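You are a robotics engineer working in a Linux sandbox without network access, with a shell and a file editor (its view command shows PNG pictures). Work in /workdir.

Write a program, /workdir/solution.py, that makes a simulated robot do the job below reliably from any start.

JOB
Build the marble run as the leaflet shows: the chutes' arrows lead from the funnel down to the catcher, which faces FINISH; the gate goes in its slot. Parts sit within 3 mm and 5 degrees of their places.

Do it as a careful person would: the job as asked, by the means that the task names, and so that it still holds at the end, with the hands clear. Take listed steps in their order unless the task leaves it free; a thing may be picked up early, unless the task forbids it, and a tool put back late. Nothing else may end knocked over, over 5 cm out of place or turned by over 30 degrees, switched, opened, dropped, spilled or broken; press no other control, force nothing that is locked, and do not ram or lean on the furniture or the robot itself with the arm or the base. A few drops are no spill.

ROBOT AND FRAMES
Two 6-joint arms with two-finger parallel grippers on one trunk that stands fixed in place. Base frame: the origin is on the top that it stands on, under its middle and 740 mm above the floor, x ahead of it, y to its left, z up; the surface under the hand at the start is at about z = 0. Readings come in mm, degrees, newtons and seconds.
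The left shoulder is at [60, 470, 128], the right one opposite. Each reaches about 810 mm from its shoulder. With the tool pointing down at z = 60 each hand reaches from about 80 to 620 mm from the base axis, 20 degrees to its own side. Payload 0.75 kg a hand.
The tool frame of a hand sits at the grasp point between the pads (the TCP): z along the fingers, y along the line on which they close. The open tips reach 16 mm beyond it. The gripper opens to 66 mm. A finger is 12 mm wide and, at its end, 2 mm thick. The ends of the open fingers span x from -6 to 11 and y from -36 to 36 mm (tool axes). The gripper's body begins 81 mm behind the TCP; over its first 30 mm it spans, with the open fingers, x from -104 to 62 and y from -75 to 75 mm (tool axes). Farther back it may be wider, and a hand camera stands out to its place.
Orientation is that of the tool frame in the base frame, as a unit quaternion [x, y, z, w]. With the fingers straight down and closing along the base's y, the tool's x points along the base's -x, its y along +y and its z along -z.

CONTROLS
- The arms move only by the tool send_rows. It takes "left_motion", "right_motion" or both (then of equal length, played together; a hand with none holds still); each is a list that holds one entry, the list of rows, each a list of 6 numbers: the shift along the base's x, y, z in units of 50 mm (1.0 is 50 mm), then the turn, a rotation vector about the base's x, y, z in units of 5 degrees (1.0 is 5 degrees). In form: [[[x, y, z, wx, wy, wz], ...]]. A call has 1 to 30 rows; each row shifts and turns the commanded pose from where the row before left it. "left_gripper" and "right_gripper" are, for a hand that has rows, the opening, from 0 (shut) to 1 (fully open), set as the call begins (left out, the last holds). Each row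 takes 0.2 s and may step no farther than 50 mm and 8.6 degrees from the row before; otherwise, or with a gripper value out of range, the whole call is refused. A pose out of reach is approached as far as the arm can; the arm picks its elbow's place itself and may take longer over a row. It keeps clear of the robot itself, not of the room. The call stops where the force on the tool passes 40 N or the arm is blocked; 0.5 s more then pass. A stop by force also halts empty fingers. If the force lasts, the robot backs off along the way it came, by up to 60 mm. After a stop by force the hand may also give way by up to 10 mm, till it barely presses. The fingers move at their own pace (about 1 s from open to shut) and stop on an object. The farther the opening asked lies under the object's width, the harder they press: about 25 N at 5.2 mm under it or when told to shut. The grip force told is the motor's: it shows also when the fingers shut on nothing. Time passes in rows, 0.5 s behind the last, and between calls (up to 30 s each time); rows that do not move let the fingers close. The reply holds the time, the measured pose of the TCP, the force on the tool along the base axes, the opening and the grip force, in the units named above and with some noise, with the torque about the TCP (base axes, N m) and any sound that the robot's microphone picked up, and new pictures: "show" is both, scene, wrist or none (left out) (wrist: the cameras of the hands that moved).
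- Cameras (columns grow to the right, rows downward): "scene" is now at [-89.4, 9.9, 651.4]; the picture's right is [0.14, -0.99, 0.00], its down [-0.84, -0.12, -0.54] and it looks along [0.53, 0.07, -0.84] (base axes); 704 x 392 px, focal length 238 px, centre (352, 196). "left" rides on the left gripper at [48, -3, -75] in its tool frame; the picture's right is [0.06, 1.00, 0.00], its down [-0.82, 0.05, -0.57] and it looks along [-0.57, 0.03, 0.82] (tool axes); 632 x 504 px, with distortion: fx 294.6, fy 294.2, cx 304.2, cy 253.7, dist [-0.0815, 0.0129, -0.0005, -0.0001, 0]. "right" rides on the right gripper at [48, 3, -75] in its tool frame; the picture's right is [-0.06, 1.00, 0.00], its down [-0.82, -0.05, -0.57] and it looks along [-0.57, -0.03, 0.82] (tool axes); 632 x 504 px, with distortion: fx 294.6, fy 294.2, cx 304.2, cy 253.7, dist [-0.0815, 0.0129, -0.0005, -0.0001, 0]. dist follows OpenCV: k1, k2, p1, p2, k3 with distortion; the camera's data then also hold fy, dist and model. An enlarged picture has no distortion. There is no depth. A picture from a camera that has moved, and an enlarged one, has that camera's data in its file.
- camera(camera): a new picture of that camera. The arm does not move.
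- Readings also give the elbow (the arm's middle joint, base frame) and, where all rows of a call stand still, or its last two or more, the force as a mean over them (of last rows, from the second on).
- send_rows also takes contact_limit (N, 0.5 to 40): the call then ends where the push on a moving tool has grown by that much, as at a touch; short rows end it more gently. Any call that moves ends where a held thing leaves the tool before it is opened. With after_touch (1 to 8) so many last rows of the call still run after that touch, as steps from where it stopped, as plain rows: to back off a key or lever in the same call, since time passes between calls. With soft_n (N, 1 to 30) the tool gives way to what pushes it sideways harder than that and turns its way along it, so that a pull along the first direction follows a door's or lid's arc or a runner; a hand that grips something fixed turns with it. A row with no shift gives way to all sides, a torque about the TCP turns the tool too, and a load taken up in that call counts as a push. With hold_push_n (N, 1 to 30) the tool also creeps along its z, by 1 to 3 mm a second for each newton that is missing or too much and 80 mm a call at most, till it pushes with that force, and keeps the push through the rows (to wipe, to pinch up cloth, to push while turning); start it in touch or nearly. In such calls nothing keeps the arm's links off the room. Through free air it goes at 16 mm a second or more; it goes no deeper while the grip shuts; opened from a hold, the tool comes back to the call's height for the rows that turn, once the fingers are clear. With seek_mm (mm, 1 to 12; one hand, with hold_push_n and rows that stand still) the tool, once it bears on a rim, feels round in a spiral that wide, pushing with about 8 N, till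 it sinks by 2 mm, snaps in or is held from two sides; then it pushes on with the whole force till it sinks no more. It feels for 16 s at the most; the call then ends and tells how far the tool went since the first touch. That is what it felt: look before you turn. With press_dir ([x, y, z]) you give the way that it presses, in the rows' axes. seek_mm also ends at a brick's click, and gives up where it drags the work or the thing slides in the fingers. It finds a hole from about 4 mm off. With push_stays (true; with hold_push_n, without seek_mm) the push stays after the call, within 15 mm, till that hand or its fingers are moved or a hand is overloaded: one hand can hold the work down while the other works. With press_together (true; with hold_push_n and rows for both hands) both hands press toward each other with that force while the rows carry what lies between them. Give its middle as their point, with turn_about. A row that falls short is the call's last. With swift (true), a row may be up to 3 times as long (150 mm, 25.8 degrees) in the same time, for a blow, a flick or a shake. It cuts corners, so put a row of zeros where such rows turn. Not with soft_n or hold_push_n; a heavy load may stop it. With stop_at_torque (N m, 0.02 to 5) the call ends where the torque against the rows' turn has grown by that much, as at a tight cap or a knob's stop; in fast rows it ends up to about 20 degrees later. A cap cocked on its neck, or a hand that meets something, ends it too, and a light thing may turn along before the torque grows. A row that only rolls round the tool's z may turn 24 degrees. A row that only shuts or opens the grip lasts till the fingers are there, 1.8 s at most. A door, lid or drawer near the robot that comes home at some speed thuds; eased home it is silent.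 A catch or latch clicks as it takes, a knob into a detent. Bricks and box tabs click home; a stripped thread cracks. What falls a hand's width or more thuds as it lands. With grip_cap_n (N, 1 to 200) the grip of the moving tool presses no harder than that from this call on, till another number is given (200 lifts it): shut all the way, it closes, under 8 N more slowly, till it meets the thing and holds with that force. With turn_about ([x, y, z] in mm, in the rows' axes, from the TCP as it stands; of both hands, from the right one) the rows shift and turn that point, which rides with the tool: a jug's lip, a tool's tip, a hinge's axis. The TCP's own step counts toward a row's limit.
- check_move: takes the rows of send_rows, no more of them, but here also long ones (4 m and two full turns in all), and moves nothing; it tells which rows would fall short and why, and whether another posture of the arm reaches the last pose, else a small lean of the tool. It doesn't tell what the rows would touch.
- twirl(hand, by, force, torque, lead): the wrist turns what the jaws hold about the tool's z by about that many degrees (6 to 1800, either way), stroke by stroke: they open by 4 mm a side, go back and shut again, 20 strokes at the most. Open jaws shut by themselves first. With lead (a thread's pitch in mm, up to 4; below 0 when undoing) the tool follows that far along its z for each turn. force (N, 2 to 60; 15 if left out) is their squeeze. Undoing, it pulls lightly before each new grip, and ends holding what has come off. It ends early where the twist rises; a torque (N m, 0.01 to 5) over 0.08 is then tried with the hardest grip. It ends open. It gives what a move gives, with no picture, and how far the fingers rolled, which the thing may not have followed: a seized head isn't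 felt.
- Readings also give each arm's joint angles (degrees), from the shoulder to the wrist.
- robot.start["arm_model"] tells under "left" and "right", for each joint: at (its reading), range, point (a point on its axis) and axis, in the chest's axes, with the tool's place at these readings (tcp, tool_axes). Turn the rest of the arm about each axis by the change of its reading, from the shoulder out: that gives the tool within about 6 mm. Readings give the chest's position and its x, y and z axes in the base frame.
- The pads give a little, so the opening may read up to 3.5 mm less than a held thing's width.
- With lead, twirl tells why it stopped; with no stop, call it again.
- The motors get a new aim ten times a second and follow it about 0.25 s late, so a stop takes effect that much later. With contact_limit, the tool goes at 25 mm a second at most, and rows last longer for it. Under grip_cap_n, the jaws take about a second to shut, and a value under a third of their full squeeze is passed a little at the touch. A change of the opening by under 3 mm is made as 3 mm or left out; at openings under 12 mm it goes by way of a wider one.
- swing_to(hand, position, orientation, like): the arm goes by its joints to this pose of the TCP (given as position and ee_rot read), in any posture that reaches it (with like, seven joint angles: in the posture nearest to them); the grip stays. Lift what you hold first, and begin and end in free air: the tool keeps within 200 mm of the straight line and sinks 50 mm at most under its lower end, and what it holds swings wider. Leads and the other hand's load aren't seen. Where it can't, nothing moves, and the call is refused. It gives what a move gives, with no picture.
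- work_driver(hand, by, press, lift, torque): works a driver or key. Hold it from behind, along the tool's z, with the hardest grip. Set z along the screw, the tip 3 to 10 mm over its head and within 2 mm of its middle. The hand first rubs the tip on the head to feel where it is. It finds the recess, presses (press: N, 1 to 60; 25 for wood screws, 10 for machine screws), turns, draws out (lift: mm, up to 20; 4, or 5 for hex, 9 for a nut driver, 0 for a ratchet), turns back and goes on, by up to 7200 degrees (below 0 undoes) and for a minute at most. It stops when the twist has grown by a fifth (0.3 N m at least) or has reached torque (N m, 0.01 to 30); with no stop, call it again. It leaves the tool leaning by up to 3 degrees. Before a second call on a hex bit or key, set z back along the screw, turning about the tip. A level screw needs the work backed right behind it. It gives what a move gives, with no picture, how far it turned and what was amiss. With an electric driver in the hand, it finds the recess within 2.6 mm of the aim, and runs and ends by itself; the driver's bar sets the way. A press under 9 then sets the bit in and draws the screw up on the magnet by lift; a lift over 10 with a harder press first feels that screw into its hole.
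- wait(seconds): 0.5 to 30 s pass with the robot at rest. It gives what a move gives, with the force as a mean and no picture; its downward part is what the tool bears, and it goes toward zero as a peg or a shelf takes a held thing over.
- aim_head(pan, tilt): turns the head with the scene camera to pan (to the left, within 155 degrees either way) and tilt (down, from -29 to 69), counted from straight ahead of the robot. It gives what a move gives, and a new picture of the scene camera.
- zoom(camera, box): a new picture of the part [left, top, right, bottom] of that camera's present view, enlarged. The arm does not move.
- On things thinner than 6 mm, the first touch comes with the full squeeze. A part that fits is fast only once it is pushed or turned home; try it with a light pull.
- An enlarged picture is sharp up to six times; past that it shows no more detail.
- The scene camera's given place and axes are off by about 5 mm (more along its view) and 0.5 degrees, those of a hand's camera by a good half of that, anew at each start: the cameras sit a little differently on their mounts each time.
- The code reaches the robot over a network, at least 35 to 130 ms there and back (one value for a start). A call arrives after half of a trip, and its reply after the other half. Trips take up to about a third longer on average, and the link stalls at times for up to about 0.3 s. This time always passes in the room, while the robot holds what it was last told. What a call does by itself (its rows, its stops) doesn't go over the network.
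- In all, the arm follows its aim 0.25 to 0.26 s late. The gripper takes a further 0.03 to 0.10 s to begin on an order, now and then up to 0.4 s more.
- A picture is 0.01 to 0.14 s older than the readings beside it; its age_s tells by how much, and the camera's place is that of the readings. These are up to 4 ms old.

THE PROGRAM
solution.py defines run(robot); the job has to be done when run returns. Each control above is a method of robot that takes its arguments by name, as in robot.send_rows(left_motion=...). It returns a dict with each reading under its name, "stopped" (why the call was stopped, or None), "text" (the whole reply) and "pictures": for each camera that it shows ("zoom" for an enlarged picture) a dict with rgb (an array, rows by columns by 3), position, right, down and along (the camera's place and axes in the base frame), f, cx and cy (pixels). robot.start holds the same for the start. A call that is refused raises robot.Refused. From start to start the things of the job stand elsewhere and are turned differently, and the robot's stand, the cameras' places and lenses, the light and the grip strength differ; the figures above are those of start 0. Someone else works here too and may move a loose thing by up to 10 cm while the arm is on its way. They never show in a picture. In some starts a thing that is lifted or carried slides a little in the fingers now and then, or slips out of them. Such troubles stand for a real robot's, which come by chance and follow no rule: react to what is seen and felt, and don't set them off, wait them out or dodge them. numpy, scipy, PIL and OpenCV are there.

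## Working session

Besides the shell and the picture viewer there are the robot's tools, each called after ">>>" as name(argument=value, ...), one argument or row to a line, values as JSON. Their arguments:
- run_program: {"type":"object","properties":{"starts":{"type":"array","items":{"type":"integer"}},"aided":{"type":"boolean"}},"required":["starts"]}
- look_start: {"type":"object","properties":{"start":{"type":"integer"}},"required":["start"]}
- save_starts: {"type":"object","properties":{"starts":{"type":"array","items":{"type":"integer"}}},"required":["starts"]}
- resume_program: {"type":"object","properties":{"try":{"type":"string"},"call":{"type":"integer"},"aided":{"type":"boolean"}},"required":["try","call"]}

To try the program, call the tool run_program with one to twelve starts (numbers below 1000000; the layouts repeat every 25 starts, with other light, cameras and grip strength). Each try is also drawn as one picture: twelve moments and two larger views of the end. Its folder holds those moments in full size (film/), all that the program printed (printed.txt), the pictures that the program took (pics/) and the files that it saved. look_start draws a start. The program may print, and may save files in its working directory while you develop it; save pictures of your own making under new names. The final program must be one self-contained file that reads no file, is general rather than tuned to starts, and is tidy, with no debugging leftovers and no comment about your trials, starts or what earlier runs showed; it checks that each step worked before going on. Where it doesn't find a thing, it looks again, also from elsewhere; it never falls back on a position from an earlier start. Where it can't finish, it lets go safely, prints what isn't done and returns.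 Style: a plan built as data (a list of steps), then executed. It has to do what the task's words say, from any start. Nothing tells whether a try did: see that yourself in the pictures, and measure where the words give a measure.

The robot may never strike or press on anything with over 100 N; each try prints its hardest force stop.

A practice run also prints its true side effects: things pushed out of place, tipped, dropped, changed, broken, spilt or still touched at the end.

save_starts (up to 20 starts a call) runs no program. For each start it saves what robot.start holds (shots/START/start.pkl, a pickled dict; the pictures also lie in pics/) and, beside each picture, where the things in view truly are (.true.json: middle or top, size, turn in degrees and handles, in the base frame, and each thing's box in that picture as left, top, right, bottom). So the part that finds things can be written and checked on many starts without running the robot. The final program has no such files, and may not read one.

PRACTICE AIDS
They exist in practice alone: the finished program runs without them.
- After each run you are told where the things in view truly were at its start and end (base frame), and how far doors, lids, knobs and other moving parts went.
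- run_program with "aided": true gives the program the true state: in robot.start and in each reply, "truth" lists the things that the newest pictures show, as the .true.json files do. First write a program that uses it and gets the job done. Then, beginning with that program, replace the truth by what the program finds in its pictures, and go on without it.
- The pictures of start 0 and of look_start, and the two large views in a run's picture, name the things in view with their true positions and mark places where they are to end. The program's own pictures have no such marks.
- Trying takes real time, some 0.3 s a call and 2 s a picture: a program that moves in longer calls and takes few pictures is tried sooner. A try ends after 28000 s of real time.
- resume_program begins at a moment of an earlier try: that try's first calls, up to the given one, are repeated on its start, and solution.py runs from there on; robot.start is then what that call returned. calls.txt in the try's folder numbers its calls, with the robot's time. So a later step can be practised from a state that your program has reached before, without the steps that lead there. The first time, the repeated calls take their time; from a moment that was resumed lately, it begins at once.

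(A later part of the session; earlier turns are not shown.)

```bash
cd /workdir && cat src/a_geom.py src/b_shapes.py
```

```text
import copy
import itertools
from contextlib import suppress
from dataclasses import dataclass
from functools import cache

import cv2
import numpy as np
from scipy.optimize import least_squares
from scipy.spatial import ConvexHull
from scipy.spatial.transform import Rotation

# ---------------------------------------------------------------- poses (4 x 4 matrices, mm and degrees)

UP = np.array([0.0, 0.0, 1.0])


def rot(axis, deg):
    c, s = np.cos(np.radians(deg)), np.sin(np.radians(deg))
    i, j = {"x": (1, 2), "y": (2, 0), "z": (0, 1)}[axis]
    R = np.eye(3)
    R[i, i], R[i, j], R[j, i], R[j, j] = c, -s, s, c
    return R


def pose(p=(0, 0, 0), R=np.eye(3)):
    T = np.eye(4)
    T[:3, :3], T[:3, 3] = R, p
    return T


def inv(T):
    return pose(-T[:3, :3].T @ T[:3, 3], T[:3, :3].T)


def moved(T, P):
    return np.asarray(P, float) @ T[:3, :3].T + T[:3, 3]


def placed(T, balls):
    return np.c_[moved(T, balls[:, :3]), balls[:, 3]]


def twist(v):
    return pose(v[:3], Rotation.from_rotvec(np.radians(v[3:])).as_matrix())


def untwist(T):
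    return np.r_[T[:3, 3], np.degrees(Rotation.from_matrix(T[:3, :3]).as_rotvec())]


def shifted(T, d):
    return pose(T[:3, 3] + d, T[:3, :3])


def difference(A, B):
    """Shift and turn, in the outer frame, that take pose B to pose A."""
    return untwist(pose(A[:3, 3] - B[:3, 3], A[:3, :3] @ B[:3, :3].T))


def stepped(T, d):
    return pose(T[:3, 3] + d[:3], twist(d)[:3, :3] @ T[:3, :3])


def heading(v):
    return np.degrees(np.arctan2(v[1], v[0]))


def angle(a, b):
    return np.degrees(np.arccos(np.clip(a @ b / np.linalg.norm(a) / np.linalg.norm(b), -1, 1)))


def pointing(p, yaw, lean=0.0):
    """Tool pose with the fingers down, swung by lean towards yaw; the camera is on the side away from yaw."""
    return pose(p, rot("z", yaw) @ rot("y", 180 - lean))


# ---------------------------------------------------------------- arm kinematics

UPPER_ARM, FOREARM, HAND, KINK = 305.94, 300.0, 200.0, 11.31
JOINT_LOW = np.array([-170.0, -100, 6, -170, 12, -171])
JOINT_HIGH = np.array([170.0, 66, 174, 170, 122, 171])


def chain(shoulder, q):
    """Elbow, wrist and tool pose at joint angles q."""
    waist = rot("z", q[0])
    elbow = shoulder + waist @ rot("y", q[1] + KINK)[:, 2] * UPPER_ARM
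    fore = waist @ rot("y", q[1] + q[2])
    wrist = elbow + fore[:, 2] * FOREARM
    R = fore @ rot("z", q[3]) @ rot("y", q[4]) @ rot("z", q[5])
    return elbow, wrist, pose(wrist + R[:, 2] * HAND, R)


def solve_joints(shoulder, T):
    """Joint angles (elbow up, wrist bent down) for tool pose T, or None where the arm is too short."""
    w = T[:3, 3] - T[:3, 2] * HAND - shoulder
    d = np.linalg.norm(w)
    if not 40 < d < UPPER_ARM + FOREARM - 0.5:
        return None
    at_shoulder = np.degrees(np.arccos((UPPER_ARM**2 + d * d - FOREARM**2) / (2 * UPPER_ARM * d)))
    at_elbow = np.degrees(np.arccos((UPPER_ARM**2 + FOREARM**2 - d * d) / (2 * UPPER_ARM * FOREARM)))
    q = [heading(w), angle(w, UP) - at_shoulder - KINK, 180 - at_elbow + KINK]
    M = (rot("z", q[0]) @ rot("y", q[1] + q[2])).T @ T[:3, :3]
    return np.array(q + [heading(M[:, 2]), angle(M[:, 2], UP), heading((-M[2, 0], M[2, 1]))])


# ---------------------------------------------------------------- shapes

class Shape:
    """A rigid thing: points along its sharp edges, its round walls, and convex pieces that make up its bulk.

    A wall has the ends of its axis, the radii there, and the side that it faces (zero where it goes all round).
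    """

    def __init__(self, colour=None):
        self.edges, self.walls, self.pieces, self.colour = np.zeros((0, 6)), [], [], colour

    @staticmethod
    def along(a, b, step=2.03):
        a, b = np.array(a, float), np.array(b, float)
        n = max(2, int(np.linalg.norm(b - a) / step))
        return np.c_[a + np.outer((np.arange(n) + 0.5) / n, b - a), np.tile((b - a) / np.linalg.norm(b - a), (n, 1))]

    def line(self, *corners, step=2.03):
        self.edges = np.vstack([self.edges] + [self.along(a, b, step) for a, b in zip(corners, corners[1:])])

    def ring(self, centre, radius, first=0, last=360):
        a = np.radians(np.linspace(first, last, int((last - first) * radius / 115), endpoint=False))
        out = np.c_[np.cos(a), np.sin(a), 0 * a]
        self.edges = np.vstack([self.edges, np.c_[centre + radius * out, np.cross(UP, out)]])

    def piece(self, corners):
        V = np.array(corners, float)
        planes = np.unique(np.round(ConvexHull(V).equations, 4), axis=0)
        self.pieces.append((planes, V, V.mean(0), np.linalg.norm(V - V.mean(0), axis=1).max()))

    def box(self, low, high):
        self.piece(list(itertools.product(*zip(low, high))))

    def rounded_box(self, low, high, radius):
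        core = np.array(list(itertools.product(*zip(np.add(low, radius), np.subtract(high, radius)))))
        ways = np.array([way for way in itertools.product((-1, 0, 1), repeat=3) if any(way)])
        self.piece((core[:, None] + radius * ways / np.linalg.norm(ways, axis=1, keepdims=True)).reshape(-1, 3))
        for a, b in itertools.combinations(core, 2):
            if np.count_nonzero(a - b) == 1:
                facing = np.sign(a - core.mean(0)) * (a == b) / np.sqrt(2)
                self.walls.append((a, b, radius, radius, facing))

    def round(self, xy, z0, r0, z1, r1, wall=True):
        a = np.arange(24) * np.pi / 12
        out = np.c_[np.cos(a), np.sin(a), 0 * a]
        self.piece(np.vstack([(*xy, z0) + r0 * out, (*xy, z1) + r1 * out]))
        if wall:
            self.walls.append((np.array([*xy, z0]), np.array([*xy, z1]), r0, r1, np.zeros(3)))

    def include(self, other, T):
        self.edges = np.vstack([self.edges, np.c_[moved(T, other.edges[:, :3]), other.edges[:, 3:] @ T[:3, :3].T]])
        self.walls += [(moved(T, a), moved(T, b), ra, rb, T[:3, :3] @ facing) for a, b, ra, rb, facing in other.walls]
        for planes, V, centre, radius in other.pieces:
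            self.pieces.append((planes @ inv(T), moved(T, V), moved(T, centre), radius))

    def all_edges(self, eye):
        edges = [self.edges]
        for a, b, ra, rb, facing in self.walls:
            length = np.linalg.norm(b - a)
            axis = (b - a) / length
            height = (eye - a) @ axis
            out = eye - a - height * axis
            cosine = (ra + (rb - ra) * height / length) / (np.linalg.norm(out) + 1e-9)
            if abs(cosine) < 0.98:
                out /= np.linalg.norm(out)
                for side in (-1, 1):
                    u = cosine * out + side * np.sqrt(1 - cosine**2) * np.cross(axis, out)
                    if u @ facing >= 0.7 * (facing @ facing):
                        edges.append(self.along(a + ra * u, b + rb * u, 1.0 if facing.any() else 2.03))
        return np.vstack(edges)

    def visible_edges(self, eye):
        edges = self.all_edges(eye)
        edges = edges[~self.hides(edges[:, :3], eye, -0.25)]
        return edges[:, :3], edges[:, 3:]

    def hides(self, P, eye, margin):
        """Which of the points P have a piece, grown by margin, between them and the eye."""
        hidden, ray = np.zeros(len(P), bool), eye - P
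        for planes, _, centre, radius in self.pieces:
            t = np.clip(((centre - P) * ray).sum(1) / (ray * ray).sum(1), 0, 1)
            near = np.flatnonzero(~hidden & (np.linalg.norm(P + t[:, None] * ray - centre, axis=1) < radius + 1))
            if len(near):
                slope = ray[near] @ planes[:, :3].T + 1e-12
                t = (margin - P[near] @ planes[:, :3].T - planes[:, 3]) / slope
                enter, leave = np.where(slope < 0, t, 0).max(1), np.where(slope > 0, t, 1).min(1)
                hidden[near] = np.maximum(enter, 0) < np.minimum(leave, 1)
        return hidden

    def clearance(self, balls, limit=40.0):
        """The least gap between the pieces and the balls (x, y, z, radius), up to limit."""
        least = limit
        for planes, _, centre, radius in self.pieces:
            near = balls[np.linalg.norm(balls[:, :3] - centre, axis=1) - balls[:, 3] < radius + limit]
            if len(near):
                least = min(least, ((near[:, :3] @ planes[:, :3].T + planes[:, 3]).max(1) - near[:, 3]).min())
        return least

    def corners(self):
        return np.vstack([V for _, V, _, _ in self.pieces])


SOCKETS = {"A": (-29.6, 65.0), "B": (-29.6, -65.0), "C": (83.0, 0.0)}
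PLATE, SOCKET_TOP, SPIGOT, STOREY, SLOT_FLOOR = 21.3, 31.0, 8.0, 32.0, 13.7


def make_board():
    s, w = Shape(), 114.6
    s.box((-w, -w, 0), (w, w, PLATE))
    s.line(*[(x * w, y * w, PLATE) for x, y in ((-1, -1), (1, -1), (1, 1), (-1, 1), (-1, -1))], step=3)
    for xy in SOCKETS.values():
        s.round(xy, PLATE, 22, SOCKET_TOP, 19, wall=False)
        for z, radius in ((PLATE, 22), (SOCKET_TOP, 19), (SOCKET_TOP, 16.3)):
            s.ring((*xy, z), radius)
    return s


def add_cup(s, x, notch=None):
    """A socket on a spigot; notch is the heading in which a trough leaves it."""
    s.round((x, 0), SPIGOT + 0.2, 19, 40, 19)
    s.round((x, 0), 0, 14.6, SPIGOT, 14.6, wall=False)
    for z, radius, gap in ((40, 19, 28), (40, 16.35, 32), (SPIGOT + 0.2, 19, 38)):
        s.ring((x, 0, z), radius, *((0, 360) if notch is None else (notch + gap, notch + 360 - gap)))


def make_column():
    s = Shape("white")
    add_cup(s, 0)
    return s


def make_catcher():
    s = Shape("teal")
    add_cup(s, 0, notch=0)
    s.box((16, -11, SPIGOT), (53.1, 11, 24.5))
    for x, y, z in ((53.1, 11, 24.5), (50.4, 8.1, 24.5), (53.1, 11, SPIGOT)):
        s.line((18, y, z), (x, y, z), (x, -y, z), (18, -y, z))
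    return s


def make_funnel():
    s = Shape("yellow")
    s.round((0, 0), 19.8, 28.4, 32, 28.4)
    s.round((0, 0), SPIGOT, 19, 19.8, 28.4)
    s.round((0, 0), 0, 14.6, SPIGOT, 14.6, wall=False)
    for z, radius in ((32, 28.4), (32, 25.4), (19.8, 28.4), (SPIGOT, 19)):
        s.ring((0, 0, z), radius)
    return s


def make_chute(colour, slotted):
    """Runs from its inlet at -x down to its outlet at +x, the way that its arrows point."""
    s = Shape(colour)
    add_cup(s, -65, notch=0)
    add_cup(s, 65, notch=180)

    def rim(x, y, below=0.0):
        return x, y, 26.75 - 0.053 * x - below

    s.piece([p for x in (-49, 49) for y in (-11, 11) for p in (rim(x, y, 12.3), (x, y, SPIGOT))])
    arrow = ((-42, 0), (-42, 1.45), (-21, 1.45), (-21, 3.15), (-11, 0))
    for side in (-1, 1):
        s.piece([p for x in (-49, 49) for y in (8, 11) for p in (rim(x, side * y), (x, side * y, SPIGOT))])
        for x0, x1 in ((-44, -9), (9, 44)) if slotted else ((-44, 44),):
            s.line(rim(x0, side * 11), rim(x1, side * 11))
            s.line(rim(x0, side * 8), rim(x1, side * 8))
            s.line((x0, side * 11, SPIGOT), (x1, side * 11, SPIGOT))
        s.line(*[rim(x, side * y, 12.2) for x, y in arrow], step=1.5)
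        if slotted:
            s.piece([p for x in (-7, 7) for y in (11, 13.9) for p in (rim(x, side * y), (x, side * y, SPIGOT))])
            for x, near, far in ((6.9, 11, 13.9), (1.9, 8, 11)):
                s.line(*[rim(a, side * y) for a, y in ((-x, near), (-x, far), (x, far), (x, near))], step=1.1)
    return s


def make_gate():
    """Stands on the tip of its blade, which lies across x."""
    s = Shape("yellow")
    s.rounded_box((-7, -10.5, 18.8), (7, 10.5, 32.8), 1.8)
    s.piece([(side * x, edge * y, z) for x, y, z in ((0.7, 9.6, 0), (1.6, 10.5, 0.9), (1.6, 10.5, 19))
             for side in (-1, 1) for edge in (-1, 1)])
    for side in (-1, 1):
        s.line((side * 0.7, -9.6, 0), (side * 0.7, 9.6, 0), step=1.6)
        s.line((side * 1.6, -10.5, 0.9), (side * 1.6, 10.5, 0.9), step=1.1)
        for edge in (-1, 1):
            s.line((side * 1.6, edge * 10.5, 0.9), (side * 1.6, edge * 10.5, 18.8), step=1.1)
    return s


def make_leaflet():
    """A card that leans back on its stand; the origin is the middle of its foot."""
    s = Shape()
    s.line(*[(x, y, z) for x, y, z in ((0, -210, 2), (0, 210, 2), (134, 210, 265), (134, -210, 265), (0, -210, 2))], step=6)
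    s.piece([(x, y, z) for x, z in ((0, 0), (0, 2), (134, 265), (195, 0)) for y in (-210, 210)])
    return s


def make_robot():
    """The trunk and the arms' bases."""
    s = Shape()
    s.round((0, 0), 0, 46, 8, 46)
    s.round((0, 0), 0, 30, 150, 30)
    s.piece([(x + dx, y, z) for x, z in ((0, 110), (-150, 540)) for dx in (-22, 22) for y in (-20, 20)])
    for y in (-470, 470):
        s.round((60, y), 0, 108, 20, 108)
        s.round((60, y), 0, 72, 150, 62)
        s.box((-150, y - 48, 0), (20, y + 48, 75))
    return s


def make_keep_out():
    """Where the robot does not let a hand go."""
    s = Shape()
    s.round((0, 0), 0, 58, 50, 58)
    for y in (-470, 470):
        s.round((60, y), -20, 116, 93, 116)
        s.box((-170, y - 65, -20), (60, y + 65, 100))
    return s


@cache
def make_fingers(gap):
    """The fingers as the hand's camera sees them, in the tool frame."""
    s = Shape("black")
    for side in (-1, 1):
        def at(x, out, z):
            return x, side * (gap / 2 + out), z

        s.line(at(-1.05, 0, 15.3), at(-24.2, 6.5, -48), step=1.5)
        s.line(at(0, 0, 16.3), at(8, 0, 16.3), step=0.7)
        s.line(at(9, 2.9, 15.3), at(16.5, 19.1, -22), step=1.5)
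        s.piece([at(-0.7, 0, 16.3), at(8.8, 0, 16.3), at(8.8, 2.4, 16.3), at(-28, 7.8, -60), at(22, 7, -60),
                 at(23, 35, -58), at(-28, 35, -60)])
        s.piece([at(x, out, z) for x, z in ((33, -50), (30, -43), (23, -38), (0, -80), (33, -80)) for out in (6, 28)])
    return s


@cache
def hand_balls(gap):
    """The hand as balls (x, y, z, radius) in the tool frame: the fingers first, then the body."""
    fingers = []
    for z in (16.3, 10, 3, -5, -13, -22, -34, -48, -64):
        back, front, out = (np.interp(z, (-64, -48, -22, 16.3), v)
                            for v in ((-29, -24, -15, -1), (33, 31, 17, 9), (35, 30, 19, 2.5)))
        fingers += [(x, side * (gap / 2 + y), z, 0) for x in (back, (back + front) / 2, front)
                    for y in (0, out) for side in (-1, 1)]
    body = [(x, y, -98, 20) for x in (-16, 16) for y in (-58, -29, 0, 29, 58)]
    body += [(53, 0, -83, 17), (-52, 0, -112, 24), (-82, 0, -106, 28), (0, 0, -140, 38), (0, 0, -195, 48)]
    return np.array(fingers), np.array(body, float)
```

```bash
cd /workdir && cat src/c_vision.py
```

```text
# ---------------------------------------------------------------- pictures and model fitting

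HUES = {"red": (350, 17), "yellow": (42, 64), "green": (115, 160), "teal": (162, 198), "blue": (212, 248),
        "purple": (252, 295)}
WOOD = np.array([200.0, 166.0, 122.0])


class View:
    """A picture with its camera's pose T in the world, its white balance, and maybe an enlarged part of it (near)."""

    def __init__(self, picture, gain=np.ones(3)):
        self.rgb, self.gain = np.asarray(picture["rgb"]), gain
        u, _, vt = np.linalg.svd(np.array([picture[k] for k in ("right", "down", "along")]).T)
        self.told = self.T = pose(picture["position"], u @ vt)
        self.f = np.array([picture["f"], picture.get("fy", picture["f"])])
        self.centre = np.array([picture["cx"], picture["cy"]]) - 0.5
        self.dist = np.array(picture.get("dist", np.zeros(5)), float)
        self.blockers, self.cache, self.near = [], {}, self

    @property
    def size(self):
        return np.array(self.rgb.shape[1::-1])

    @property
    def image(self):
        if "image" not in self.cache:
            self.cache["image"] = cv2.GaussianBlur(16 * np.sqrt(self.rgb.astype(np.float32) + 8), (0, 0), 0.7)
        return self.cache["image"]

    def around(self, p, radius):
        """The part of the picture that shows a ball of that radius at p."""
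        uv = self.pixels(p + radius * np.array(list(itertools.product((-1, 1), repeat=3))))
        low = np.clip(uv.min(0), 0, self.size - 16).astype(int)
        high = np.clip(uv.max(0), low + 16, self.size).astype(int)
        part = copy.copy(self)
        part.rgb, part.centre, part.cache = self.rgb[low[1]:high[1], low[0]:high[0]], self.centre - low, {}
        return part

    def balance(self):
        """Set the white balance by the wooden top."""
        rgb = self.rgb[::4, ::4].reshape(-1, 3).astype(float) + 1
        r, g, b = rgb.T
        wood = (r > 70) & (r < 250) & (g < 0.96 * r) & (g > 0.68 * r) & (b < 0.9 * g) & (b > 0.5 * g)
        if wood.mean() > 0.05:
            gain = WOOD / WOOD[1] / np.median(rgb[wood] / g[wood, None], axis=0)
            self.gain, self.cache = gain, {}

    def pixels(self, P):
        x, y, z = moved(inv(self.T), P).T
        x, y = x / np.maximum(z, 1), y / np.maximum(z, 1)
        k1, k2, p1, p2, k3 = self.dist
        r = np.minimum(x * x + y * y, 3)
        g = 1 + r * (k1 + r * (k2 + r * k3))
        uv = np.c_[x * g + 2 * p1 * x * y + p2 * (r + 2 * x * x), y * g + p1 * (r + 2 * y * y) + 2 * p2 * x * y]
        return np.clip(uv * self.f + self.centre, -9999, 9999)

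    def on_level(self, uv, z):
        """Where the rays through pixels uv meet the level z."""
        xy = ((np.reshape(uv, (-1, 1, 2)) - self.centre) / self.f).astype(float)
        rays = np.c_[cv2.undistortPoints(xy, np.eye(3), self.dist)[:, 0], np.ones(len(xy))] @ self.T[:3, :3].T
        return self.T[:3, 3] + rays * (z - self.T[2, 3]) / np.minimum(rays[:, 2:], -1e-3)

    def scale(self, p):
        """Pixels per mm at point p."""
        return self.f[0] / max(moved(inv(self.T), p)[2], 1)

    def sees(self, P, blockers=()):
        uv = self.pixels(P)
        seen = (uv > 3).all(1) & (uv < self.size - 4).all(1)
        for shape, T in [*self.blockers, *blockers]:
            seen[seen] = ~shape.hides(moved(inv(T), P[seen]), moved(inv(T), self.T[:3, 3]), 1.0)
        return seen

    def mask(self, colour):
        if "hsv" not in self.cache:
            balanced = cv2.GaussianBlur(self.rgb, (0, 0), 0.8) * self.gain
            self.cache["hsv"] = cv2.cvtColor(balanced.astype(np.float32), cv2.COLOR_RGB2HSV).transpose(2, 0, 1)
        hue, saturation, value = self.cache["hsv"]
        if colour == "white":
            return (saturation < 0.2) & (value > 85)
        if colour == "grey":
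            return (saturation < 0.45) & (value < 170) & ~self.mask("wood")
        if colour == "wood":
            return (hue > 17) & (hue < 44) & (saturation > 0.22) & (saturation < 0.66) & (value > 45)
        low, high = HUES[colour]
        least = {"red": 0.55, "yellow": 0.56, "blue": 0.5}.get(colour, 0.35)
        return ((hue - low) % 360 < (high - low) % 360) & (saturation > least) & (value > 25)

    def silhouette(self, shape, T, within=np.inf):
        """The pixels of those of the shape's pieces whose middles are within that distance of the camera."""
        inside = np.zeros(self.rgb.shape[:2], np.uint8)
        for _, corners, centre, _ in shape.pieces:
            if np.linalg.norm(moved(T, centre) - self.T[:3, 3]) < within:
                cv2.fillConvexPoly(inside, cv2.convexHull(np.rint(self.pixels(moved(T, corners))).astype(np.int32)), 1)
        return inside > 0

    def distance_to(self, colour):
        if colour not in self.cache:
            self.cache[colour] = cv2.distanceTransform((~self.mask(colour)).astype(np.uint8), cv2.DIST_L2, 3)
        return self.cache[colour]

    def edge_distances(self):
        """For eight directions, each pixel's distance to the nearest edge that runs that way."""
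        if "edges" not in self.cache:
            image = cv2.GaussianBlur(self.image, (0, 0), 0.7)
            gx, gy = cv2.Sobel(image, -1, 1, 0), cv2.Sobel(image, -1, 0, 1)
            strongest = (gx * gx + gy * gy).argmax(2)[..., None]
            gx, gy = (np.take_along_axis(g, strongest, 2)[..., 0] for g in (gx, gy))
            edges = cv2.Canny((4 * gx).astype(np.int16), (4 * gy).astype(np.int16), 45, 90, L2gradient=True) > 0
            way = np.arctan2(gy, gx) * 8 / np.pi
            self.cache["edges"] = np.array([
                cv2.distanceTransform((~(edges & (abs((way - k + 4) % 8 - 4) < 1.1))).astype(np.uint8), cv2.DIST_L2, 3)
                for k in range(8)])
        return self.cache["edges"]

    def nearest_edges(self, uv, normals, reach):
        """Offset along the normals to the likeliest edge, and its strength."""
        s = np.arange(-reach - 1, reach + 1.25, 0.5)
        profile = 0
        for aside in (-1.5, 0, 1.5):
            at = ((uv + aside * normals[:, ::-1] * [1, -1])[:, None] + s[:, None] * normals[:, None]).astype(np.float32)
            profile = profile + cv2.remap(self.image, at[..., 0], at[..., 1], cv2.INTER_CUBIC,
                                          borderMode=cv2.BORDER_REPLICATE) / 3
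        slope, s = np.linalg.norm(profile[:, 2:] - profile[:, :-2], axis=2), s[2:-2]
        before, here, after = slope[:, :-2], slope[:, 1:-1], slope[:, 2:]
        merit = np.where((here >= before) & (here > after), np.sqrt(here) * np.exp(-(s / reach) ** 2), 0)
        best = np.arange(len(uv)), merit.argmax(1)
        bend = np.minimum(before[best] - 2 * here[best] + after[best], -1e-6)
        offset = s[best[1]] + np.clip(0.25 * (before[best] - after[best]) / bend, -0.5, 0.5)
        return offset, here[best] * (merit[best] > 0)


@dataclass
class Fit:
    T: np.ndarray
    match: float = 0.0
    count: int = 0
    information: np.ndarray = None


def outline(view, shape, T, blockers=()):
    """The edge points of a shape at pose T that the camera sees, with their directions, in the shape's frame."""
    P, D = shape.visible_edges(moved(inv(T), view.T[:3, 3]))
    seen = view.sees(moved(T, P), blockers)
    return P[seen], D[seen]


def linearised(view, T, P, D):
    """Pixels and edge normals of the points, and how the pixels change with a small move of the shape."""
    uv = view.pixels(moved(T, P))
    along = view.pixels(moved(T, P + 0.2 * D)) - uv
    normals = along[:, ::-1] * [-1, 1] / (np.linalg.norm(along, axis=1, keepdims=True) + 1e-9)
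    steps = [view.pixels(moved(T, P + 0.01 * e)) for e in np.eye(3)]
    steps += [view.pixels(moved(T, P + np.radians(0.01) * np.cross(e, P))) for e in np.eye(3)]
    return uv, normals, (np.stack(steps, 2) - uv[..., None]) / 0.01


def refine(view, shape, T, guess, spread, blockers=(), reaches=(4, 3, 2, 2)):
    """Pull the shape's edges onto the picture's; the pose is held to guess within spread."""
    prior = 1 / np.square(spread)
    for turn, reach in enumerate(reaches):
        if turn % 2 == 0:
            P, D = outline(view, shape, T, blockers)
        if len(P) < 12:
            return Fit(T)
        uv, normals, J = linearised(view, T, P, D)
        J = np.einsum("nij,ni->nj", J, normals)
        offset, strength = view.nearest_edges(uv, normals, reach)
        away, step = untwist(inv(guess) @ T), np.zeros(6)
        for tolerance in np.geomspace(0.7 * reach, 0.8, 5):
            weight = 0.5 * np.clip((strength - 1.5) / 5, 0, 1) / (1 + ((offset - J @ step) / tolerance) ** 2) ** 2
            information = (J.T * weight) @ J
            step = np.linalg.solve(information + np.diag(prior), (J.T * weight) @ offset - prior * away)
        T = T @ twist(step)
    matched = np.clip(strength - 1.5, 0, 1) * np.exp(-((offset - J @ step) / 1.1) ** 4)
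    return Fit(T, matched.mean(), len(P), information)


def sparse_outline(view, T, P, D, count):
    """Some of the outline's points: them, their pixels, their edge directions (0 to 7) and their pixels' motion."""
    chosen = np.linspace(0, len(P) - 1, min(len(P), count)).astype(int)
    uv, normals, J = linearised(view, T, P[chosen], D[chosen])
    return P[chosen], uv, np.round(np.arctan2(normals[:, 1], normals[:, 0]) * 8 / np.pi).astype(int) % 8, J


def merits(view, uv, ways, tolerance, colour):
    """How near each of several outlines runs to edges of the right direction and to the colour."""
    u, v = np.clip(np.rint(uv), 0, view.size - 1).astype(int).transpose(2, 0, 1)
    merit = np.maximum(1 - view.edge_distances()[ways, v, u] / tolerance, 0)
    if colour:
        merit = (merit + 0.4) / 1.4 * np.maximum(1 - view.distance_to(colour)[v, u] / (2 * tolerance + 4), 0.1)
    return np.where(((uv >= 0) & (uv < view.size)).all(2), merit, 0.3).mean(1)


def likeliest(view, shape, T, spread, blockers, keep=3, tries=1500):
    """Of many poses within spread of T, those whose outline lies best on edges."""
    P, D = outline(view, shape, T, blockers)
    if len(P) < 12:
        return []
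    _, uv, ways, J = sparse_outline(view, T, P, D, 140)
    J, spread, rng = J.reshape(-1, 6).T, np.array(spread, float), np.random.default_rng(0)
    tolerance = np.clip(0.35 * np.sqrt(np.mean(np.square(J.T * spread)) * 6), 2.5, 16)
    X = np.vstack([np.zeros(6), rng.normal(size=(tries, 6)) * spread])
    for shrink in (0.4, 0.2, 0.1, 0.05, None):
        merit = merits(view, uv + (X @ J).reshape(len(X), -1, 2), ways, tolerance, shape.colour)
        order, best = np.argsort(0.002 * np.square(X / spread).sum(1) - merit)[:200], []
        while len(order) and len(best) < (8 if shrink else keep):
            best.append(order[0])
            order = order[np.sqrt(np.square((X[order] - X[order[0]]) @ J).mean(1)) > 0.5 * tolerance]
        if shrink:
            X = np.vstack([X[best], np.repeat(X[best], 70, 0) + rng.normal(size=(70 * len(best), 6)) * spread * shrink])
            tolerance = max(0.65 * tolerance, 2.5)
    return [T @ twist(X[k]) for k in best]


def grown(mask, pixels):
    return cv2.dilate(mask.astype(np.uint8), np.ones((2 * int(pixels) + 1,) * 2, np.uint8)) > 0


def colour_test(view, shape, guess, blockers, expected):
    """A function that tells, from 0 to 1, how well the shape's colour fills its silhouette at a pose and ends there.

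    White is all about, so it counts for less; what is not expected near guess needs more of its colour.
    """
    middle = moved(guess, shape.corners().mean(0))
    distance, scale, mask = np.linalg.norm(middle - view.T[:3, 3]), view.scale(middle), view.mask(shape.colour)
    covered = alike = np.zeros(mask.shape, bool)
    for other, T in [*view.blockers, *blockers]:
        covered = covered | view.silhouette(other, T, distance)
        if other.colour in (shape.colour, "black"):
            alike = alike | view.silhouette(other, T)
    covered, alike = grown(covered, 1), grown(alike, 2)
    enough, fine = (0.2, 0.0 if expected else 0.6) if shape.colour == "white" else (0.6, 1.5)

    def test(T):
        silhouette = view.silhouette(shape, T)
        inside = silhouette & ~covered
        band = grown(silhouette, 4 * scale + 2) & ~grown(silhouette, 0.3 * scale + 1) & ~covered & ~alike
        fill, spill = ((mask & area).sum() / (area.sum() + 1) for area in (inside, band))
        return min(fill / enough * (3 if expected else 1), 1) * max(1 - fine * spill, 0)

    return test


def locate(view, shape, guess, spread, blockers=(), expected=True):
    """The best fit of a shape that lies within about spread (in its own frame) of guess."""
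    starts = [guess] + likeliest(view, shape, guess, spread, blockers)
    fits = [refine(view, shape, T, guess, spread, blockers) for T in starts]
    if shape.colour not in (None, "black"):
        test = colour_test(view, shape, guess, blockers, expected)
        for fit in fits:
            fit.match *= test(fit.T) * (fit.count >= 25)
    most = max(max(fit.count for fit in fits), 1)
    return max(fits, key=lambda fit: fit.match * (fit.count / most) ** 0.5)


def search(view, shape, seeds, turns, colour, step, keep):
    """Try the shape, posed by each of turns, at each of the seed points: the best poses that differ."""
    seeds = np.unique(np.c_[np.round(seeds[:, :2] / step) * step, seeds[:, 2]], axis=0)
    if not len(seeds):
        return []
    width = 0.2 * np.linalg.norm(seeds.mean(0) - view.T[:3, 3])
    cells, found = np.floor((seeds - seeds.min(0)) / [width, width, 1]), []
    radius = np.linalg.norm(moved(turns[0], shape.corners()), axis=1).max()
    for cell in np.unique(cells, axis=0):
        here = seeds[(cells == cell).all(1)]
        middle = here.mean(0)
        local = view.around(middle, radius + abs(here - middle).max())
        for turn in turns:
            T = shifted(turn, middle)
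            P, _, ways, _ = sparse_outline(local, T, *shape.visible_edges(moved(inv(T), view.T[:3, 3])), 90)
            uv = local.pixels((moved(turn, P) + here[:, None]).reshape(-1, 3)).reshape(len(here), -1, 2)
            merit = merits(local, uv, ways, max(1.3 * step * view.scale(middle), 3), colour)
            for _ in range(keep if len(turns) == 1 else 1):
                best = here[merit.argmax()]
                found.append((merit.max(), shifted(turn, best)))
                merit[np.linalg.norm(here - best, axis=1) < radius] = 0
    poses = []
    for merit, T in sorted(found, key=lambda f: -f[0]):
        if len(poses) < keep and merit > 0.25 and all(np.linalg.norm(difference(T, other)) > 16 for other in poses):
            poses.append(T)
    return poses
```

```bash
cd /workdir && cat src/d_bench.py
```

```text
# ---------------------------------------------------------------- the parts and the bench

@dataclass(eq=False)
class Grip:
    """The tool's pose in the part's frame, the part's width there, and how far the grip is from the plainest one.

    A grip that is not firm serves only to turn a part over.
    """
    T: np.ndarray
    width: float
    oddness: float = 0.0
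    firm: bool = True

    @property
    def opening(self):
        return min(self.width + 14, 66)

    def squared(self, hold):
        """A part's pose in the tool frame, less the shifts and turns that the pads leave no room for."""
        return twist(untwist(hold @ self.T) * [1, 0, 1, 0, 1, 0]) @ inv(self.T)


@dataclass(eq=False)
class Kind:
    """A sort of part: rests are the ways it can lie, the usual one first; twins are turns that leave it the same."""
    name: str
    shape: Shape
    rests: list
    twins: list
    grips: list

    def __post_init__(self):
        self.grips = [grip for grip in self.grips
                      if self.shape.clearance(placed(grip.T, np.vstack(hand_balls(grip.opening)))) > 2]
        corners = self.shape.corners()
        self.middle = (corners.min(0) + corners.max(0)) / 2
        self.radius = np.linalg.norm(corners - self.middle, axis=1).max()
        self.balls = np.c_[corners[::3], np.zeros(len(corners[::3]))]
        self.feet = corners[corners[:, 2] < 0.1]

    def lying(self, rest, yaw, place):
        """Its pose at rest with its middle over a place on a level surface."""
        T = pose(R=rot("z", yaw) @ rest) @ pose(-self.middle)
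        return shifted(T, place - UP * moved(T, self.shape.corners())[:, 2].min())

    def yaws(self, rest, step):
        alike = len(self.twins) if abs(rest[2, 2]) > 0.99 else 1
        return np.arange(0, 360 / alike, step if alike <= 2 else 360)


def grips(point, width, yaws, leans, depth=6.0, plainest=0.0, oddness=0.0, firm=True, roll=0.0):
    """Grips on a point of the part, which comes to lie depth beyond the TCP; a roll of 90 closes along its z.

    A positive lean brings the camera down, where it sees less.
    """
    return [Grip(pose(point, rot("x", roll)) @ pointing((0, 0, 0), yaw, lean) @ pose((-3.5, 0, -depth)), width,
                 oddness + firm * ((lean - plainest) / (17 if lean > plainest else 30)) ** 2, firm)
            for yaw in yaws for lean in leans]


def both_ways(*angles):
    return [sign * a for a in angles for sign in (1, -1)]


def make_kinds():
    upright, over = np.eye(3), rot("y", 180)
    same, round_about = [np.eye(4)], [pose(R=rot("z", yaw)) for yaw in range(0, 360, 15)]
    leans, from_below = [0, *both_ways(10, 20, 30, 40, 50)], both_ways(130, 135, 140)

    def on_a_side(roll=0.0):
        return [rot("x", side * 90) @ rot("z", -side * roll) for side in (1, -1)]

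    def lengthwise(x, trough):
        """Grips on the cup or the spigot at x; the trough leaves the cup towards the sign of trough."""
        return (grips((x - 0.9 * trough, 0, 33), 36.2, (90, -90), [0, *both_ways(20, 40, 45, 50)], oddness=8, firm=False)
                + grips((x, 0, 2), 29.2, (90, -90), from_below, depth=13, oddness=8, firm=False))

    kinds = [
        Kind("funnel", make_funnel(), [upright, rot("y", 55), rot("y", 88), over], round_about,
             grips((0, 0, 25), 56.8, [0], leans) + grips((0, 0, 25), 56.8, [0], from_below, depth=9, firm=False)),
        Kind("catcher", make_catcher(), [upright, *on_a_side(8.6), over], same,
             grips((33, 0, 16.5), 22, (0, 180), leans) + lengthwise(0, 1)
             + grips((0, 0, 24), 38, (0, 180, *both_ways(35, 145)), leans[:7], oddness=1, firm=False)),
        Kind("column", make_column(), [upright, rot("y", 90), over], round_about,
             grips((0, 0, 24), 38, [0], leans + [-60]) + grips((0, 0, 24), 38, [0], from_below, firm=False)),
        Kind("gate", make_gate(), [rot("y", 90), rot("x", 90), over], [np.eye(4), pose(R=rot("z", 180))],
             [grip for yaw, width in ((0, 21), (90, 14))
              for grip in grips((0, 0, 26), width, [yaw], (-55, -60, -65, -70), depth=13.5, plainest=-65, oddness=yaw / 45)
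              + grips((0, 0, 26), width, [yaw], both_ways(75, 90, 105, 135), depth=13.5, firm=False)]
             + grips((0, 0, 16.4), 33, (0, 180), range(0, 180, 15), depth=12.5, oddness=4, firm=False, roll=90))]
    for colour in ("blue", "red", "purple", "green"):
        slotted = colour == "green"
        kinds.append(Kind(colour + " chute", make_chute(colour, slotted), [upright, *on_a_side(), over], same,
                          grips((0, 0, 16.5), 27.8 if slotted else 22, (0, 180), leans) + lengthwise(65, -1)))
    return {kind.name: kind for kind in kinds}


@dataclass(eq=False)
class Part:
    kind: Kind
    T: np.ndarray
    seated: bool = False

    @property
    def middle(self):
        return moved(self.T, self.kind.middle)

    def apart_from(self, others):
        return all(np.linalg.norm(self.middle - other.middle) > 22 for other in others if other.kind is self.kind)


def level(T):
    return pose((*T[:2, 3], 0), rot("z", heading(T[:, 0])))


def loosely(T, across, up, tilt, turn):
    """A spread given along the world's axes, in the frame of a thing at pose T."""
    R = np.square(T[:3, :3].T)
    return np.sqrt(np.r_[R @ np.square([across, across, up]), R @ np.square([tilt, tilt, turn])])


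def pixels_of(mask, stride):
    return stride * np.argwhere(mask[::stride, ::stride])[:, ::-1]


def sight(view, kind, guesses, blockers=()):
    """The best fit of a part near one of the guesses (pose, spread)."""
    best = Fit(None)
    for T, spread in guesses:
        local = view.around(moved(T, kind.middle), kind.radius + 3 * max(spread[:3]) + 6)
        fit = locate(local, kind.shape, T, np.array(spread), blockers)
        if best.T is None or fit.match > best.match + 0.02:
            best = fit
        if best.match > 0.8:
            break
    return best


class Bench:
    """What stands where. The world frame is the base frame, set level on the top by the sight of the board."""

    def __init__(self, kinds):
        self.kinds, self.parts, self.clutter = kinds, [], Shape()
        self.board_shape, self.leaflet_shape, self.robot_shape = make_board(), make_leaflet(), make_robot()
        self.board = self.leaflet = self.view = self.top = None
        self.base, self.wall, self.vacated = np.eye(4), np.inf, []

    def fixtures(self):
        return [(self.robot_shape, self.base)] + [(self.leaflet_shape, self.leaflet)] * (self.leaflet is not None)

    def loose(self, name=None):
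        return [part for part in self.parts if not part.seated and name in (None, part.kind.name)]

    def structure(self, parts=None):
        """Those parts, or else the board with all that is built on it, in the board's frame."""
        shape = Shape()
        if not parts:
            shape.include(self.board_shape, np.eye(4))
        for part in parts or [part for part in self.parts if part.seated]:
            shape.include(part.kind.shape, inv(self.board) @ part.T)
        return shape

    def others(self, *without):
        return [(part.kind.shape, part.T) for part in self.parts if part not in without]

    def obstacles(self, without=None):
        shape = Shape()
        for other, T in self.fixtures() + [(self.board_shape, self.board)] + self.others(without):
            shape.include(other, T)
        shape.box((min(self.wall, 900), -1500, 0), (1500, 1500, 1000))
        return shape

    def forget(self, part):
        """Note that a part is no longer where it was."""
        self.parts.remove(part)
        self.vacated.append(part)

    def over_board(self, P, margin=0.0):
        return abs(moved(inv(self.board), P)[..., :2]).max(-1) < 114.6 + margin

    def on_top(self, P):
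        return (P[:, :2] @ self.top[:, :2].T + self.top[:, 2]).max(1) < 0

    def find_board(self, view):
        """Find the board, and put the view's camera right by it."""
        grey = cv2.erode(view.mask("grey").astype(np.uint8), np.ones((61, 61), np.uint8))
        seeds = view.on_level(pixels_of(grey, 6), PLATE) - PLATE * UP
        seeds = seeds[(seeds[:, 0] > 100) & (seeds[:, 0] < 560) & (abs(seeds[:, 1]) < 350)]
        built = self.board is not None
        shape = self.structure() if built else self.board_shape
        turns = [pose(R=rot("z", yaw)) for yaw in range(0, 360, 6)]
        guesses = [self.board] * built + search(view, self.board_shape, seeds, turns, "grey", 8, 5)
        fits = [locate(view.around(T[:3, 3], 220), shape, T, (6, 6, 5, 0.5, 0.5, 3)) for T in guesses]
        best = max(fits, key=lambda fit: fit.match, default=Fit(None))
        if best.match < 0.55:
            return False
        if not built:
            self.board = level(best.T)
        elif np.linalg.norm(difference(best.T, self.board)) > 12:
            self.move_board(level(best.T))
        view.T = self.board @ inv(best.T) @ view.T
        return True

    def move_board(self, T):
        for part in self.parts:
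            if part.seated:
                part.T = T @ inv(self.board) @ part.T
        self.board = T

    def find_surroundings(self, view):
        """Find the top's outline, the wall behind it and the leaflet."""
        wood = cv2.morphologyEx(view.mask("wood").astype(np.uint8), cv2.MORPH_OPEN, np.ones((15, 15), np.uint8))
        P = view.on_level(pixels_of(wood, 8), 0)
        P = P[(abs(P[:, :2]) < 1000).all(1)]
        self.top, self.wall = ConvexHull(P[:, :2]).equations, np.percentile(P[abs(P[:, 1]) < 600, 0], 99.8)
        seeds = view.on_level(pixels_of(grown(wood, 5) & view.mask("white"), 3), 0)
        seeds = seeds[(seeds[:, 0] > self.board[0, 3]) & (seeds[:, 0] < self.wall - 60) & (abs(seeds[:, 1]) < 400)]
        turns = [pose(R=rot("z", yaw)) for yaw in range(-30, 31, 3)]
        fits = [locate(view, self.leaflet_shape, T, (6, 6, 2, 0.3, 1, 2))
                for T in search(view, self.leaflet_shape, seeds, turns, None, 8, 3)]
        best = max(fits, key=lambda fit: fit.match, default=Fit(None))
        if best.match > 0.45:
            self.leaflet = level(best.T)

    def guesses(self, view, kind, rest, count, known):
        """Poses in which parts that lie that way, on the top or on the board, may be in the view."""
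        scale, colour = view.scale(view.on_level(view.centre, 0)[0]), kind.shape.colour
        mask = cv2.morphologyEx(view.mask(colour).astype(np.uint8), cv2.MORPH_OPEN, np.ones((2, 2), np.uint8))
        uv = pixels_of(grown(mask, scale * (10 if colour == "white" else 2)), max(int(2 * scale), 1))
        if not len(uv):
            return []
        turns = [kind.lying(rest, yaw, np.zeros(3)) for yaw in kind.yaws(rest, 8 if kind.radius > 50 else 15)]
        lift = moved(turns[0], kind.middle)
        on_table, on_plate = (view.on_level(uv, z + lift[2]) for z in (0, PLATE))
        seeds = np.vstack([on_table[~self.over_board(on_table)], on_plate[self.over_board(on_plate)]])
        seeds = seeds[self.on_top(seeds)]
        return search(view, kind.shape, seeds[view.sees(seeds, known)] - lift, turns, colour,
                      4 if kind.radius > 25 else 2.5, 4 + 2 * count)

    def find(self, view, kind, count, hints=(), doubted=()):
        """Add up to count parts of a kind from the view; hints are poses to try too, doubted are places to pass over."""
        found = []
        for rests in (kind.rests[:1], kind.rests[1:]):
            if len(found) < count:
                known = self.fixtures() + self.others()
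                guesses = [(T, loosely(T, 3, 1.5, 0.7, 5)) for rest in rests
                           for T in self.guesses(view, kind, rest, count, known)]
                guesses += [(T, np.array([6, 6, 5, 8, 8, 8])) for T in hints]
                fits = [locate(view.around(moved(T, kind.middle), kind.radius + 25), kind.shape, T, spread, known, False)
                        for T, spread in guesses]
                for fit in sorted(fits, key=lambda fit: -fit.match):
                    part = Part(kind, fit.T)
                    if fit.match > 0.62 and len(found) < count and part.apart_from([*self.parts, *doubted]):
                        found.append(part)
                        self.parts.append(part)
        return found

    def find_clutter(self, view):
        """Whatever else lies about, as low prisms."""
        odd = ~view.mask("wood")
        for shape, T in self.others():
            odd &= ~grown(view.silhouette(shape, T), 4)
        odd = cv2.morphologyEx(odd.astype(np.uint8), cv2.MORPH_OPEN, np.ones((9, 9), np.uint8))
        self.clutter = Shape()
        for contour in cv2.findContours(odd, cv2.RETR_LIST, cv2.CHAIN_APPROX_NONE)[0]:
            P = view.on_level(contour[::4, 0], 5)
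            if len(P) > 8 and 10 < np.ptp(P[:, :2], axis=0).max() < 110 and self.on_top(P).all():
                self.clutter.piece(np.vstack([P - 5 * UP, P + 11 * UP]))

    def unseen_places(self):
        """Places on the top that something hides from the scene camera."""
        P = np.array(list(itertools.product(range(-140, 700, 40), range(-720, 721, 40), [4.0])))
        P[self.over_board(P), 2] += PLATE
        P = P[self.on_top(P)]
        u, v = np.clip(np.rint(self.view.pixels(P)), 0, self.view.size - 1).astype(int).T
        hidden = ~self.view.mask("wood")[v, u] | ~self.view.sees(P)
        return P[hidden]
```

```bash
cd /workdir && cat src/e_arm.py
```

```text
# ---------------------------------------------------------------- an arm

class Trouble(Exception):
    """Something did not go as planned."""


class Overload(Trouble):
    """A move was stopped by the force on the hand."""


FRICTION = np.array([0.16, 1.0, 0.47, 0.18, 0.23, 0.18])
SAG = np.array([0.0, 1.0, -0.5, 0.0, 0.1, 0.0])
SAG_PER_REACH = -2.3 / 500
ERROR_SPREAD = np.r_[2, 1, 1, 2.5, 2.5, 2.5, 4, 4, 4, 0.3, 0.3, 0.3, 10, 10, 2, 0.3, 0.3]


class Arm:
    """One arm. Joint angles are those of the readings; tool and camera poses are true ones, in the world.

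    The joints are soft and stick, so the aim leads each joint by its sag and its friction, which a Kalman filter
    keeps up to date. The readings are off by joint offsets and by the mounts, which sights of the board give.
    """

    def __init__(self, robot, side):
        self.robot, self.side = robot, side
        self.shoulder = np.array(robot.start["arm_model"][side]["point"][1]) + robot.start["chest position"]
        self.park = np.array([np.sign(self.shoulder[1]) * 60, -30, 100, 0, 100, 0])
        self.read(robot.start)
        self.mount = inv(self.told) @ View(robot.start["pictures"][side]).told
        self.sights, self.gain, self.picture = [], np.ones(3), None
        self.held = self.grip = self.hold = None
        self.keep_out, self.caution = make_keep_out(), 0.0
        self.adopt(np.zeros(17), self.mount)
        self.sag, self.friction = SAG.copy(), FRICTION.copy()
        self.doubt = np.diag(np.square(np.r_[np.zeros(6), 0.05, 0.3, 0.3, 0.1, 0.2, 0.1, 0.25 * FRICTION]))
        self.lose_aim(shifted(self.told, 8 * UP))

    def read(self, reply):
        self.told = pose(reply[self.side + "_position"], Rotation.from_quat(reply[self.side + "_ee_rot"]).as_matrix())
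        self.q = solve_joints(self.shoulder, self.told)
        if self.q is None:
            mirror = -np.sign(self.shoulder[1])
            self.q = np.delete(reply[self.side + "_joint angles"], 2) * [mirror, 1, 1, mirror, 1, mirror]
        self.gap = reply[self.side + "_finger_gap"]
        self.force = np.array(reply.get(self.side + "_mean force", reply[self.side + "_contact_force"]))

    def lose_aim(self, likeliest_aim):
        self.aim, self.lead = likeliest_aim, np.zeros(6)
        self.doubt[:6], self.doubt[:, :6] = 0, 0
        self.doubt[:6, :6] = np.diag(np.square([3, 3, 6, 1, 1, 0.5]))

    def adopt(self, errors, lens):
        """errors: of the joints (6), the camera's mount (6) and the base (5); lens: the camera in the tool frame."""
        self.errors, self.lens = errors, lens
        self.base, self.flange = twist(np.r_[errors[12:], 0]), self.mount @ twist(errors[6:12]) @ inv(lens)
        self.from_world, self.from_tool = inv(self.base), inv(self.flange)

    def tool_at(self, q):
        return self.base @ chain(self.shoulder, q + self.errors[:6])[2] @ self.flange

    @property
    def tool(self):
        return self.tool_at(self.q)

    def joints_for(self, T, margin=0.0):
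        q = solve_joints(self.shoulder, self.from_world @ T @ self.from_tool)
        if q is None:
            return None
        q -= self.errors[:6]
        return q if (JOINT_LOW + margin < q).all() and (q < JOINT_HIGH - margin).all() else None

    def balls(self, q, gap):
        """The fingers, and the hand's body with the forearm, as balls in the world."""
        elbow, wrist, _ = chain(self.shoulder, q)
        forearm = [(*(wrist + t * (elbow - wrist)), 38) for t in (0.2, 0.4, 0.6)]
        fingers, body = (placed(self.tool_at(q), balls) for balls in hand_balls(round(gap)))
        return fingers, np.vstack([body, forearm])

    def leeway(self, q, gap):
        """How far the hand is from where the robot does not let it go."""
        balls = placed(chain(self.shoulder, q)[2], np.vstack(hand_balls(round(gap))))
        return self.keep_out.clearance(balls) - self.caution

    def look(self, part=None):
        """The view of the hand's camera, with a close-up of the given or the held part where that is small."""
        if self.picture is None:
            self.send([], show="wrist")
        view = View(self.picture, self.gain)
        view.T = self.tool @ self.lens
        view.blockers = [(make_fingers(round(self.gap + 4 * bool(self.held))), self.tool)]
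        part = Part(self.held.kind, self.tool @ self.hold) if self.held else part
        if part and part.kind.radius < 25:
            corner = np.clip(view.pixels(part.middle[None])[0] - view.size / 4, 0, view.size / 2).astype(int)
            box = np.r_[corner, corner + view.size // 2].tolist()
            view.near = View(self.robot.zoom(camera=self.side, box=box)["pictures"]["zoom"], self.gain)
            view.near.T, view.near.blockers = view.T @ inv(view.told) @ view.near.told, view.blockers
        return view

    def learn_errors(self, view, believed, fit):
        """Take in one more sight: a thing that stands at the believed pose was fitted in the view."""
        information = np.linalg.inv(np.linalg.inv(fit.information + 1e-4 * np.eye(6)) + np.diag([0.2] * 3 + [0.01] * 3))
        values, vectors = np.linalg.eigh(information)
        sight = self.q, inv(view.T) @ fit.T, inv(believed), (vectors * np.sqrt(values)).T
        self.sights = self.sights[:8] + self.sights[8:][-15:] + [sight]

        def residuals(e):
            base, mount = twist(np.r_[e[12:], 0]), self.mount @ twist(e[6:12])
            return np.concatenate([W @ untwist(back @ base @ chain(self.shoulder, q + e[:6])[2] @ mount @ seen)
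                                   for q, seen, back, W in self.sights] + [e / ERROR_SPREAD])

        self.adopt(least_squares(residuals, self.errors, loss="soft_l1", f_scale=2, max_nfev=10).x, self.lens)

    def droop(self, q):
        reach = np.linalg.norm(chain(np.zeros(3), q)[2][:2, 3])
        return self.sag + SAG_PER_REACH * reach * np.eye(6)[1]

    def learn_friction(self, start, ways):
        """Update the aim, the sag and the friction from where the joints rest that were last sent the given ways."""
        aimed = solve_joints(self.shoulder, self.aim)
        nudged = [solve_joints(self.shoulder, stepped(self.aim, 0.01 * e)) for e in np.eye(6)]
        if any(q is None for q in [aimed, *nudged]):
            return
        surprise = aimed - self.q - self.droop(self.q) - ways * self.friction
        used = (ways != 0) & ((abs(self.q - start) > 0.08) | (ways * surprise > 0.12)) & (abs(surprise) < 4)
        drift = np.sqrt(FRICTION) * min(0.04 + 0.02 * abs(self.q - start).max(), 0.3)
        self.doubt[6:12, 6:12] += np.diag(np.square(drift) + np.square(0.5 * surprise * used))
        H = np.c_[-(np.array(nudged) - aimed).T / 0.01, np.eye(6), np.diag(ways)][used]
        gain = self.doubt @ H.T @ np.linalg.inv(H @ self.doubt @ H.T + 0.06**2 * np.eye(len(H)))
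        change = gain @ surprise[used]
        self.doubt -= gain @ H @ self.doubt
        self.aim, self.sag = stepped(self.aim, change[:6]), self.sag + change[6:12]
        self.friction = np.clip(self.friction + change[12:], 0.3 * FRICTION, 2 * FRICTION)
        aimed = solve_joints(self.shoulder, self.aim)
        if aimed is not None:
            self.lead = aimed - self.q - self.droop(self.q)

    def send(self, aims, rest=1, opening=None, show="none"):
        """Play the aims as rows, and then so many rows of rest."""
        rows = []
        for aim in aims:
            d = difference(aim, self.aim)
            n = int(max(np.linalg.norm(d[:3]) / 49, np.linalg.norm(d[3:]) / 8.4)) + 1
            rows += [(d / n / [50, 50, 50, 5, 5, 5]).tolist()] * n
            self.aim = aim
        rows += [[0.0] * 6] * rest
        options = {} if opening is None else {self.side + "_gripper": float(np.clip(opening / 66, 0, 1))}
        while rows:
            options[self.side + "_motion"], rows = [rows[:30]], rows[30:]
            try:
                reply = self.robot.send_rows(show="none" if rows else show, **options)
                self.read(reply)
                self.picture = reply["pictures"].get(self.side)
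                why = reply["stopped"] or next((reply[key] for key in reply if "out of reach" in key), None)
            except self.robot.Refused as refusal:
                why = str(refusal)
            if why:
                self.lose_aim(shifted(self.told, 4 * UP))
                self.caution += 4 * ("robot's body" in why)
                raise (Overload if "force" in why else Trouble)(f"the {self.side} arm was stopped: {why}")

    def follow(self, path, pace=44.0, free=True, **options):
        """Go through the joint waypoints, at most pace mm a row, and ease into the last."""
        start, here, ways, lead, aims = self.q, self.q, np.zeros(6), self.lead, []
        for k, goal in enumerate(path):
            length = max(abs(goal - here) @ [8, 8, 7, 0, 0, 0] / 1.4, abs(goal - here).max() * 5, 1e-3)
            marks = list(np.linspace(0, 1, int(length / pace) + 2)[1:])
            if k == len(path) - 1:
                marks[-1:-1] = [1 - left / length for left in (14, 4, 1) if 1.5 * left < length * marks[0]]
            moving = abs(goal - here) > 0.03
            ways = np.where(moving, np.sign(goal - here), ways)
            lead = np.where(moving, ways * self.friction, lead)
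            for t in marks:
                q = here + t * (goal - here)
                aims.append(chain(self.shoulder, q + self.droop(q) + lead)[2])
            here = goal
        self.lead = lead
        self.send(aims, **options)
        if free:
            self.learn_friction(start, ways)

    def reach(self, *poses, **options):
        """Go through tool poses that lie close together."""
        path = [self.joints_for(T) for T in poses]
        if any(q is None for q in path) or abs(np.diff([self.q] + path, axis=0)).max() > 60:
            raise Trouble(f"the {self.side} hand cannot get there")
        self.follow(path, **options)

    def rise(self, height, **options):
        """Go straight up, as far as the arm can."""
        for share in (1, 0.7, 0.4):
            if self.joints_for(shifted(self.tool, share * height * UP)) is not None:
                return self.reach(shifted(self.tool, share * height * UP), pace=14, **options)

    def press(self, *poses, **options):
        """Go slowly through poses of which the last lies beyond a touch, and then stop pressing."""
        with suppress(Overload):
            self.reach(*poses, pace=4, free=False)
        self.lead = np.zeros(6)
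        self.send([chain(self.shoulder, self.q + self.droop(self.q))[2]], **options)

    def set_fingers(self, opening, **options):
        self.send([], rest=3, opening=opening, **options)
        if opening > 0 and abs(self.gap - opening) > 3:
            self.send([], rest=5, opening=opening, **options)

    def holds(self):
        return self.held is not None and self.gap > max(self.grip.width - 12, 8)
```

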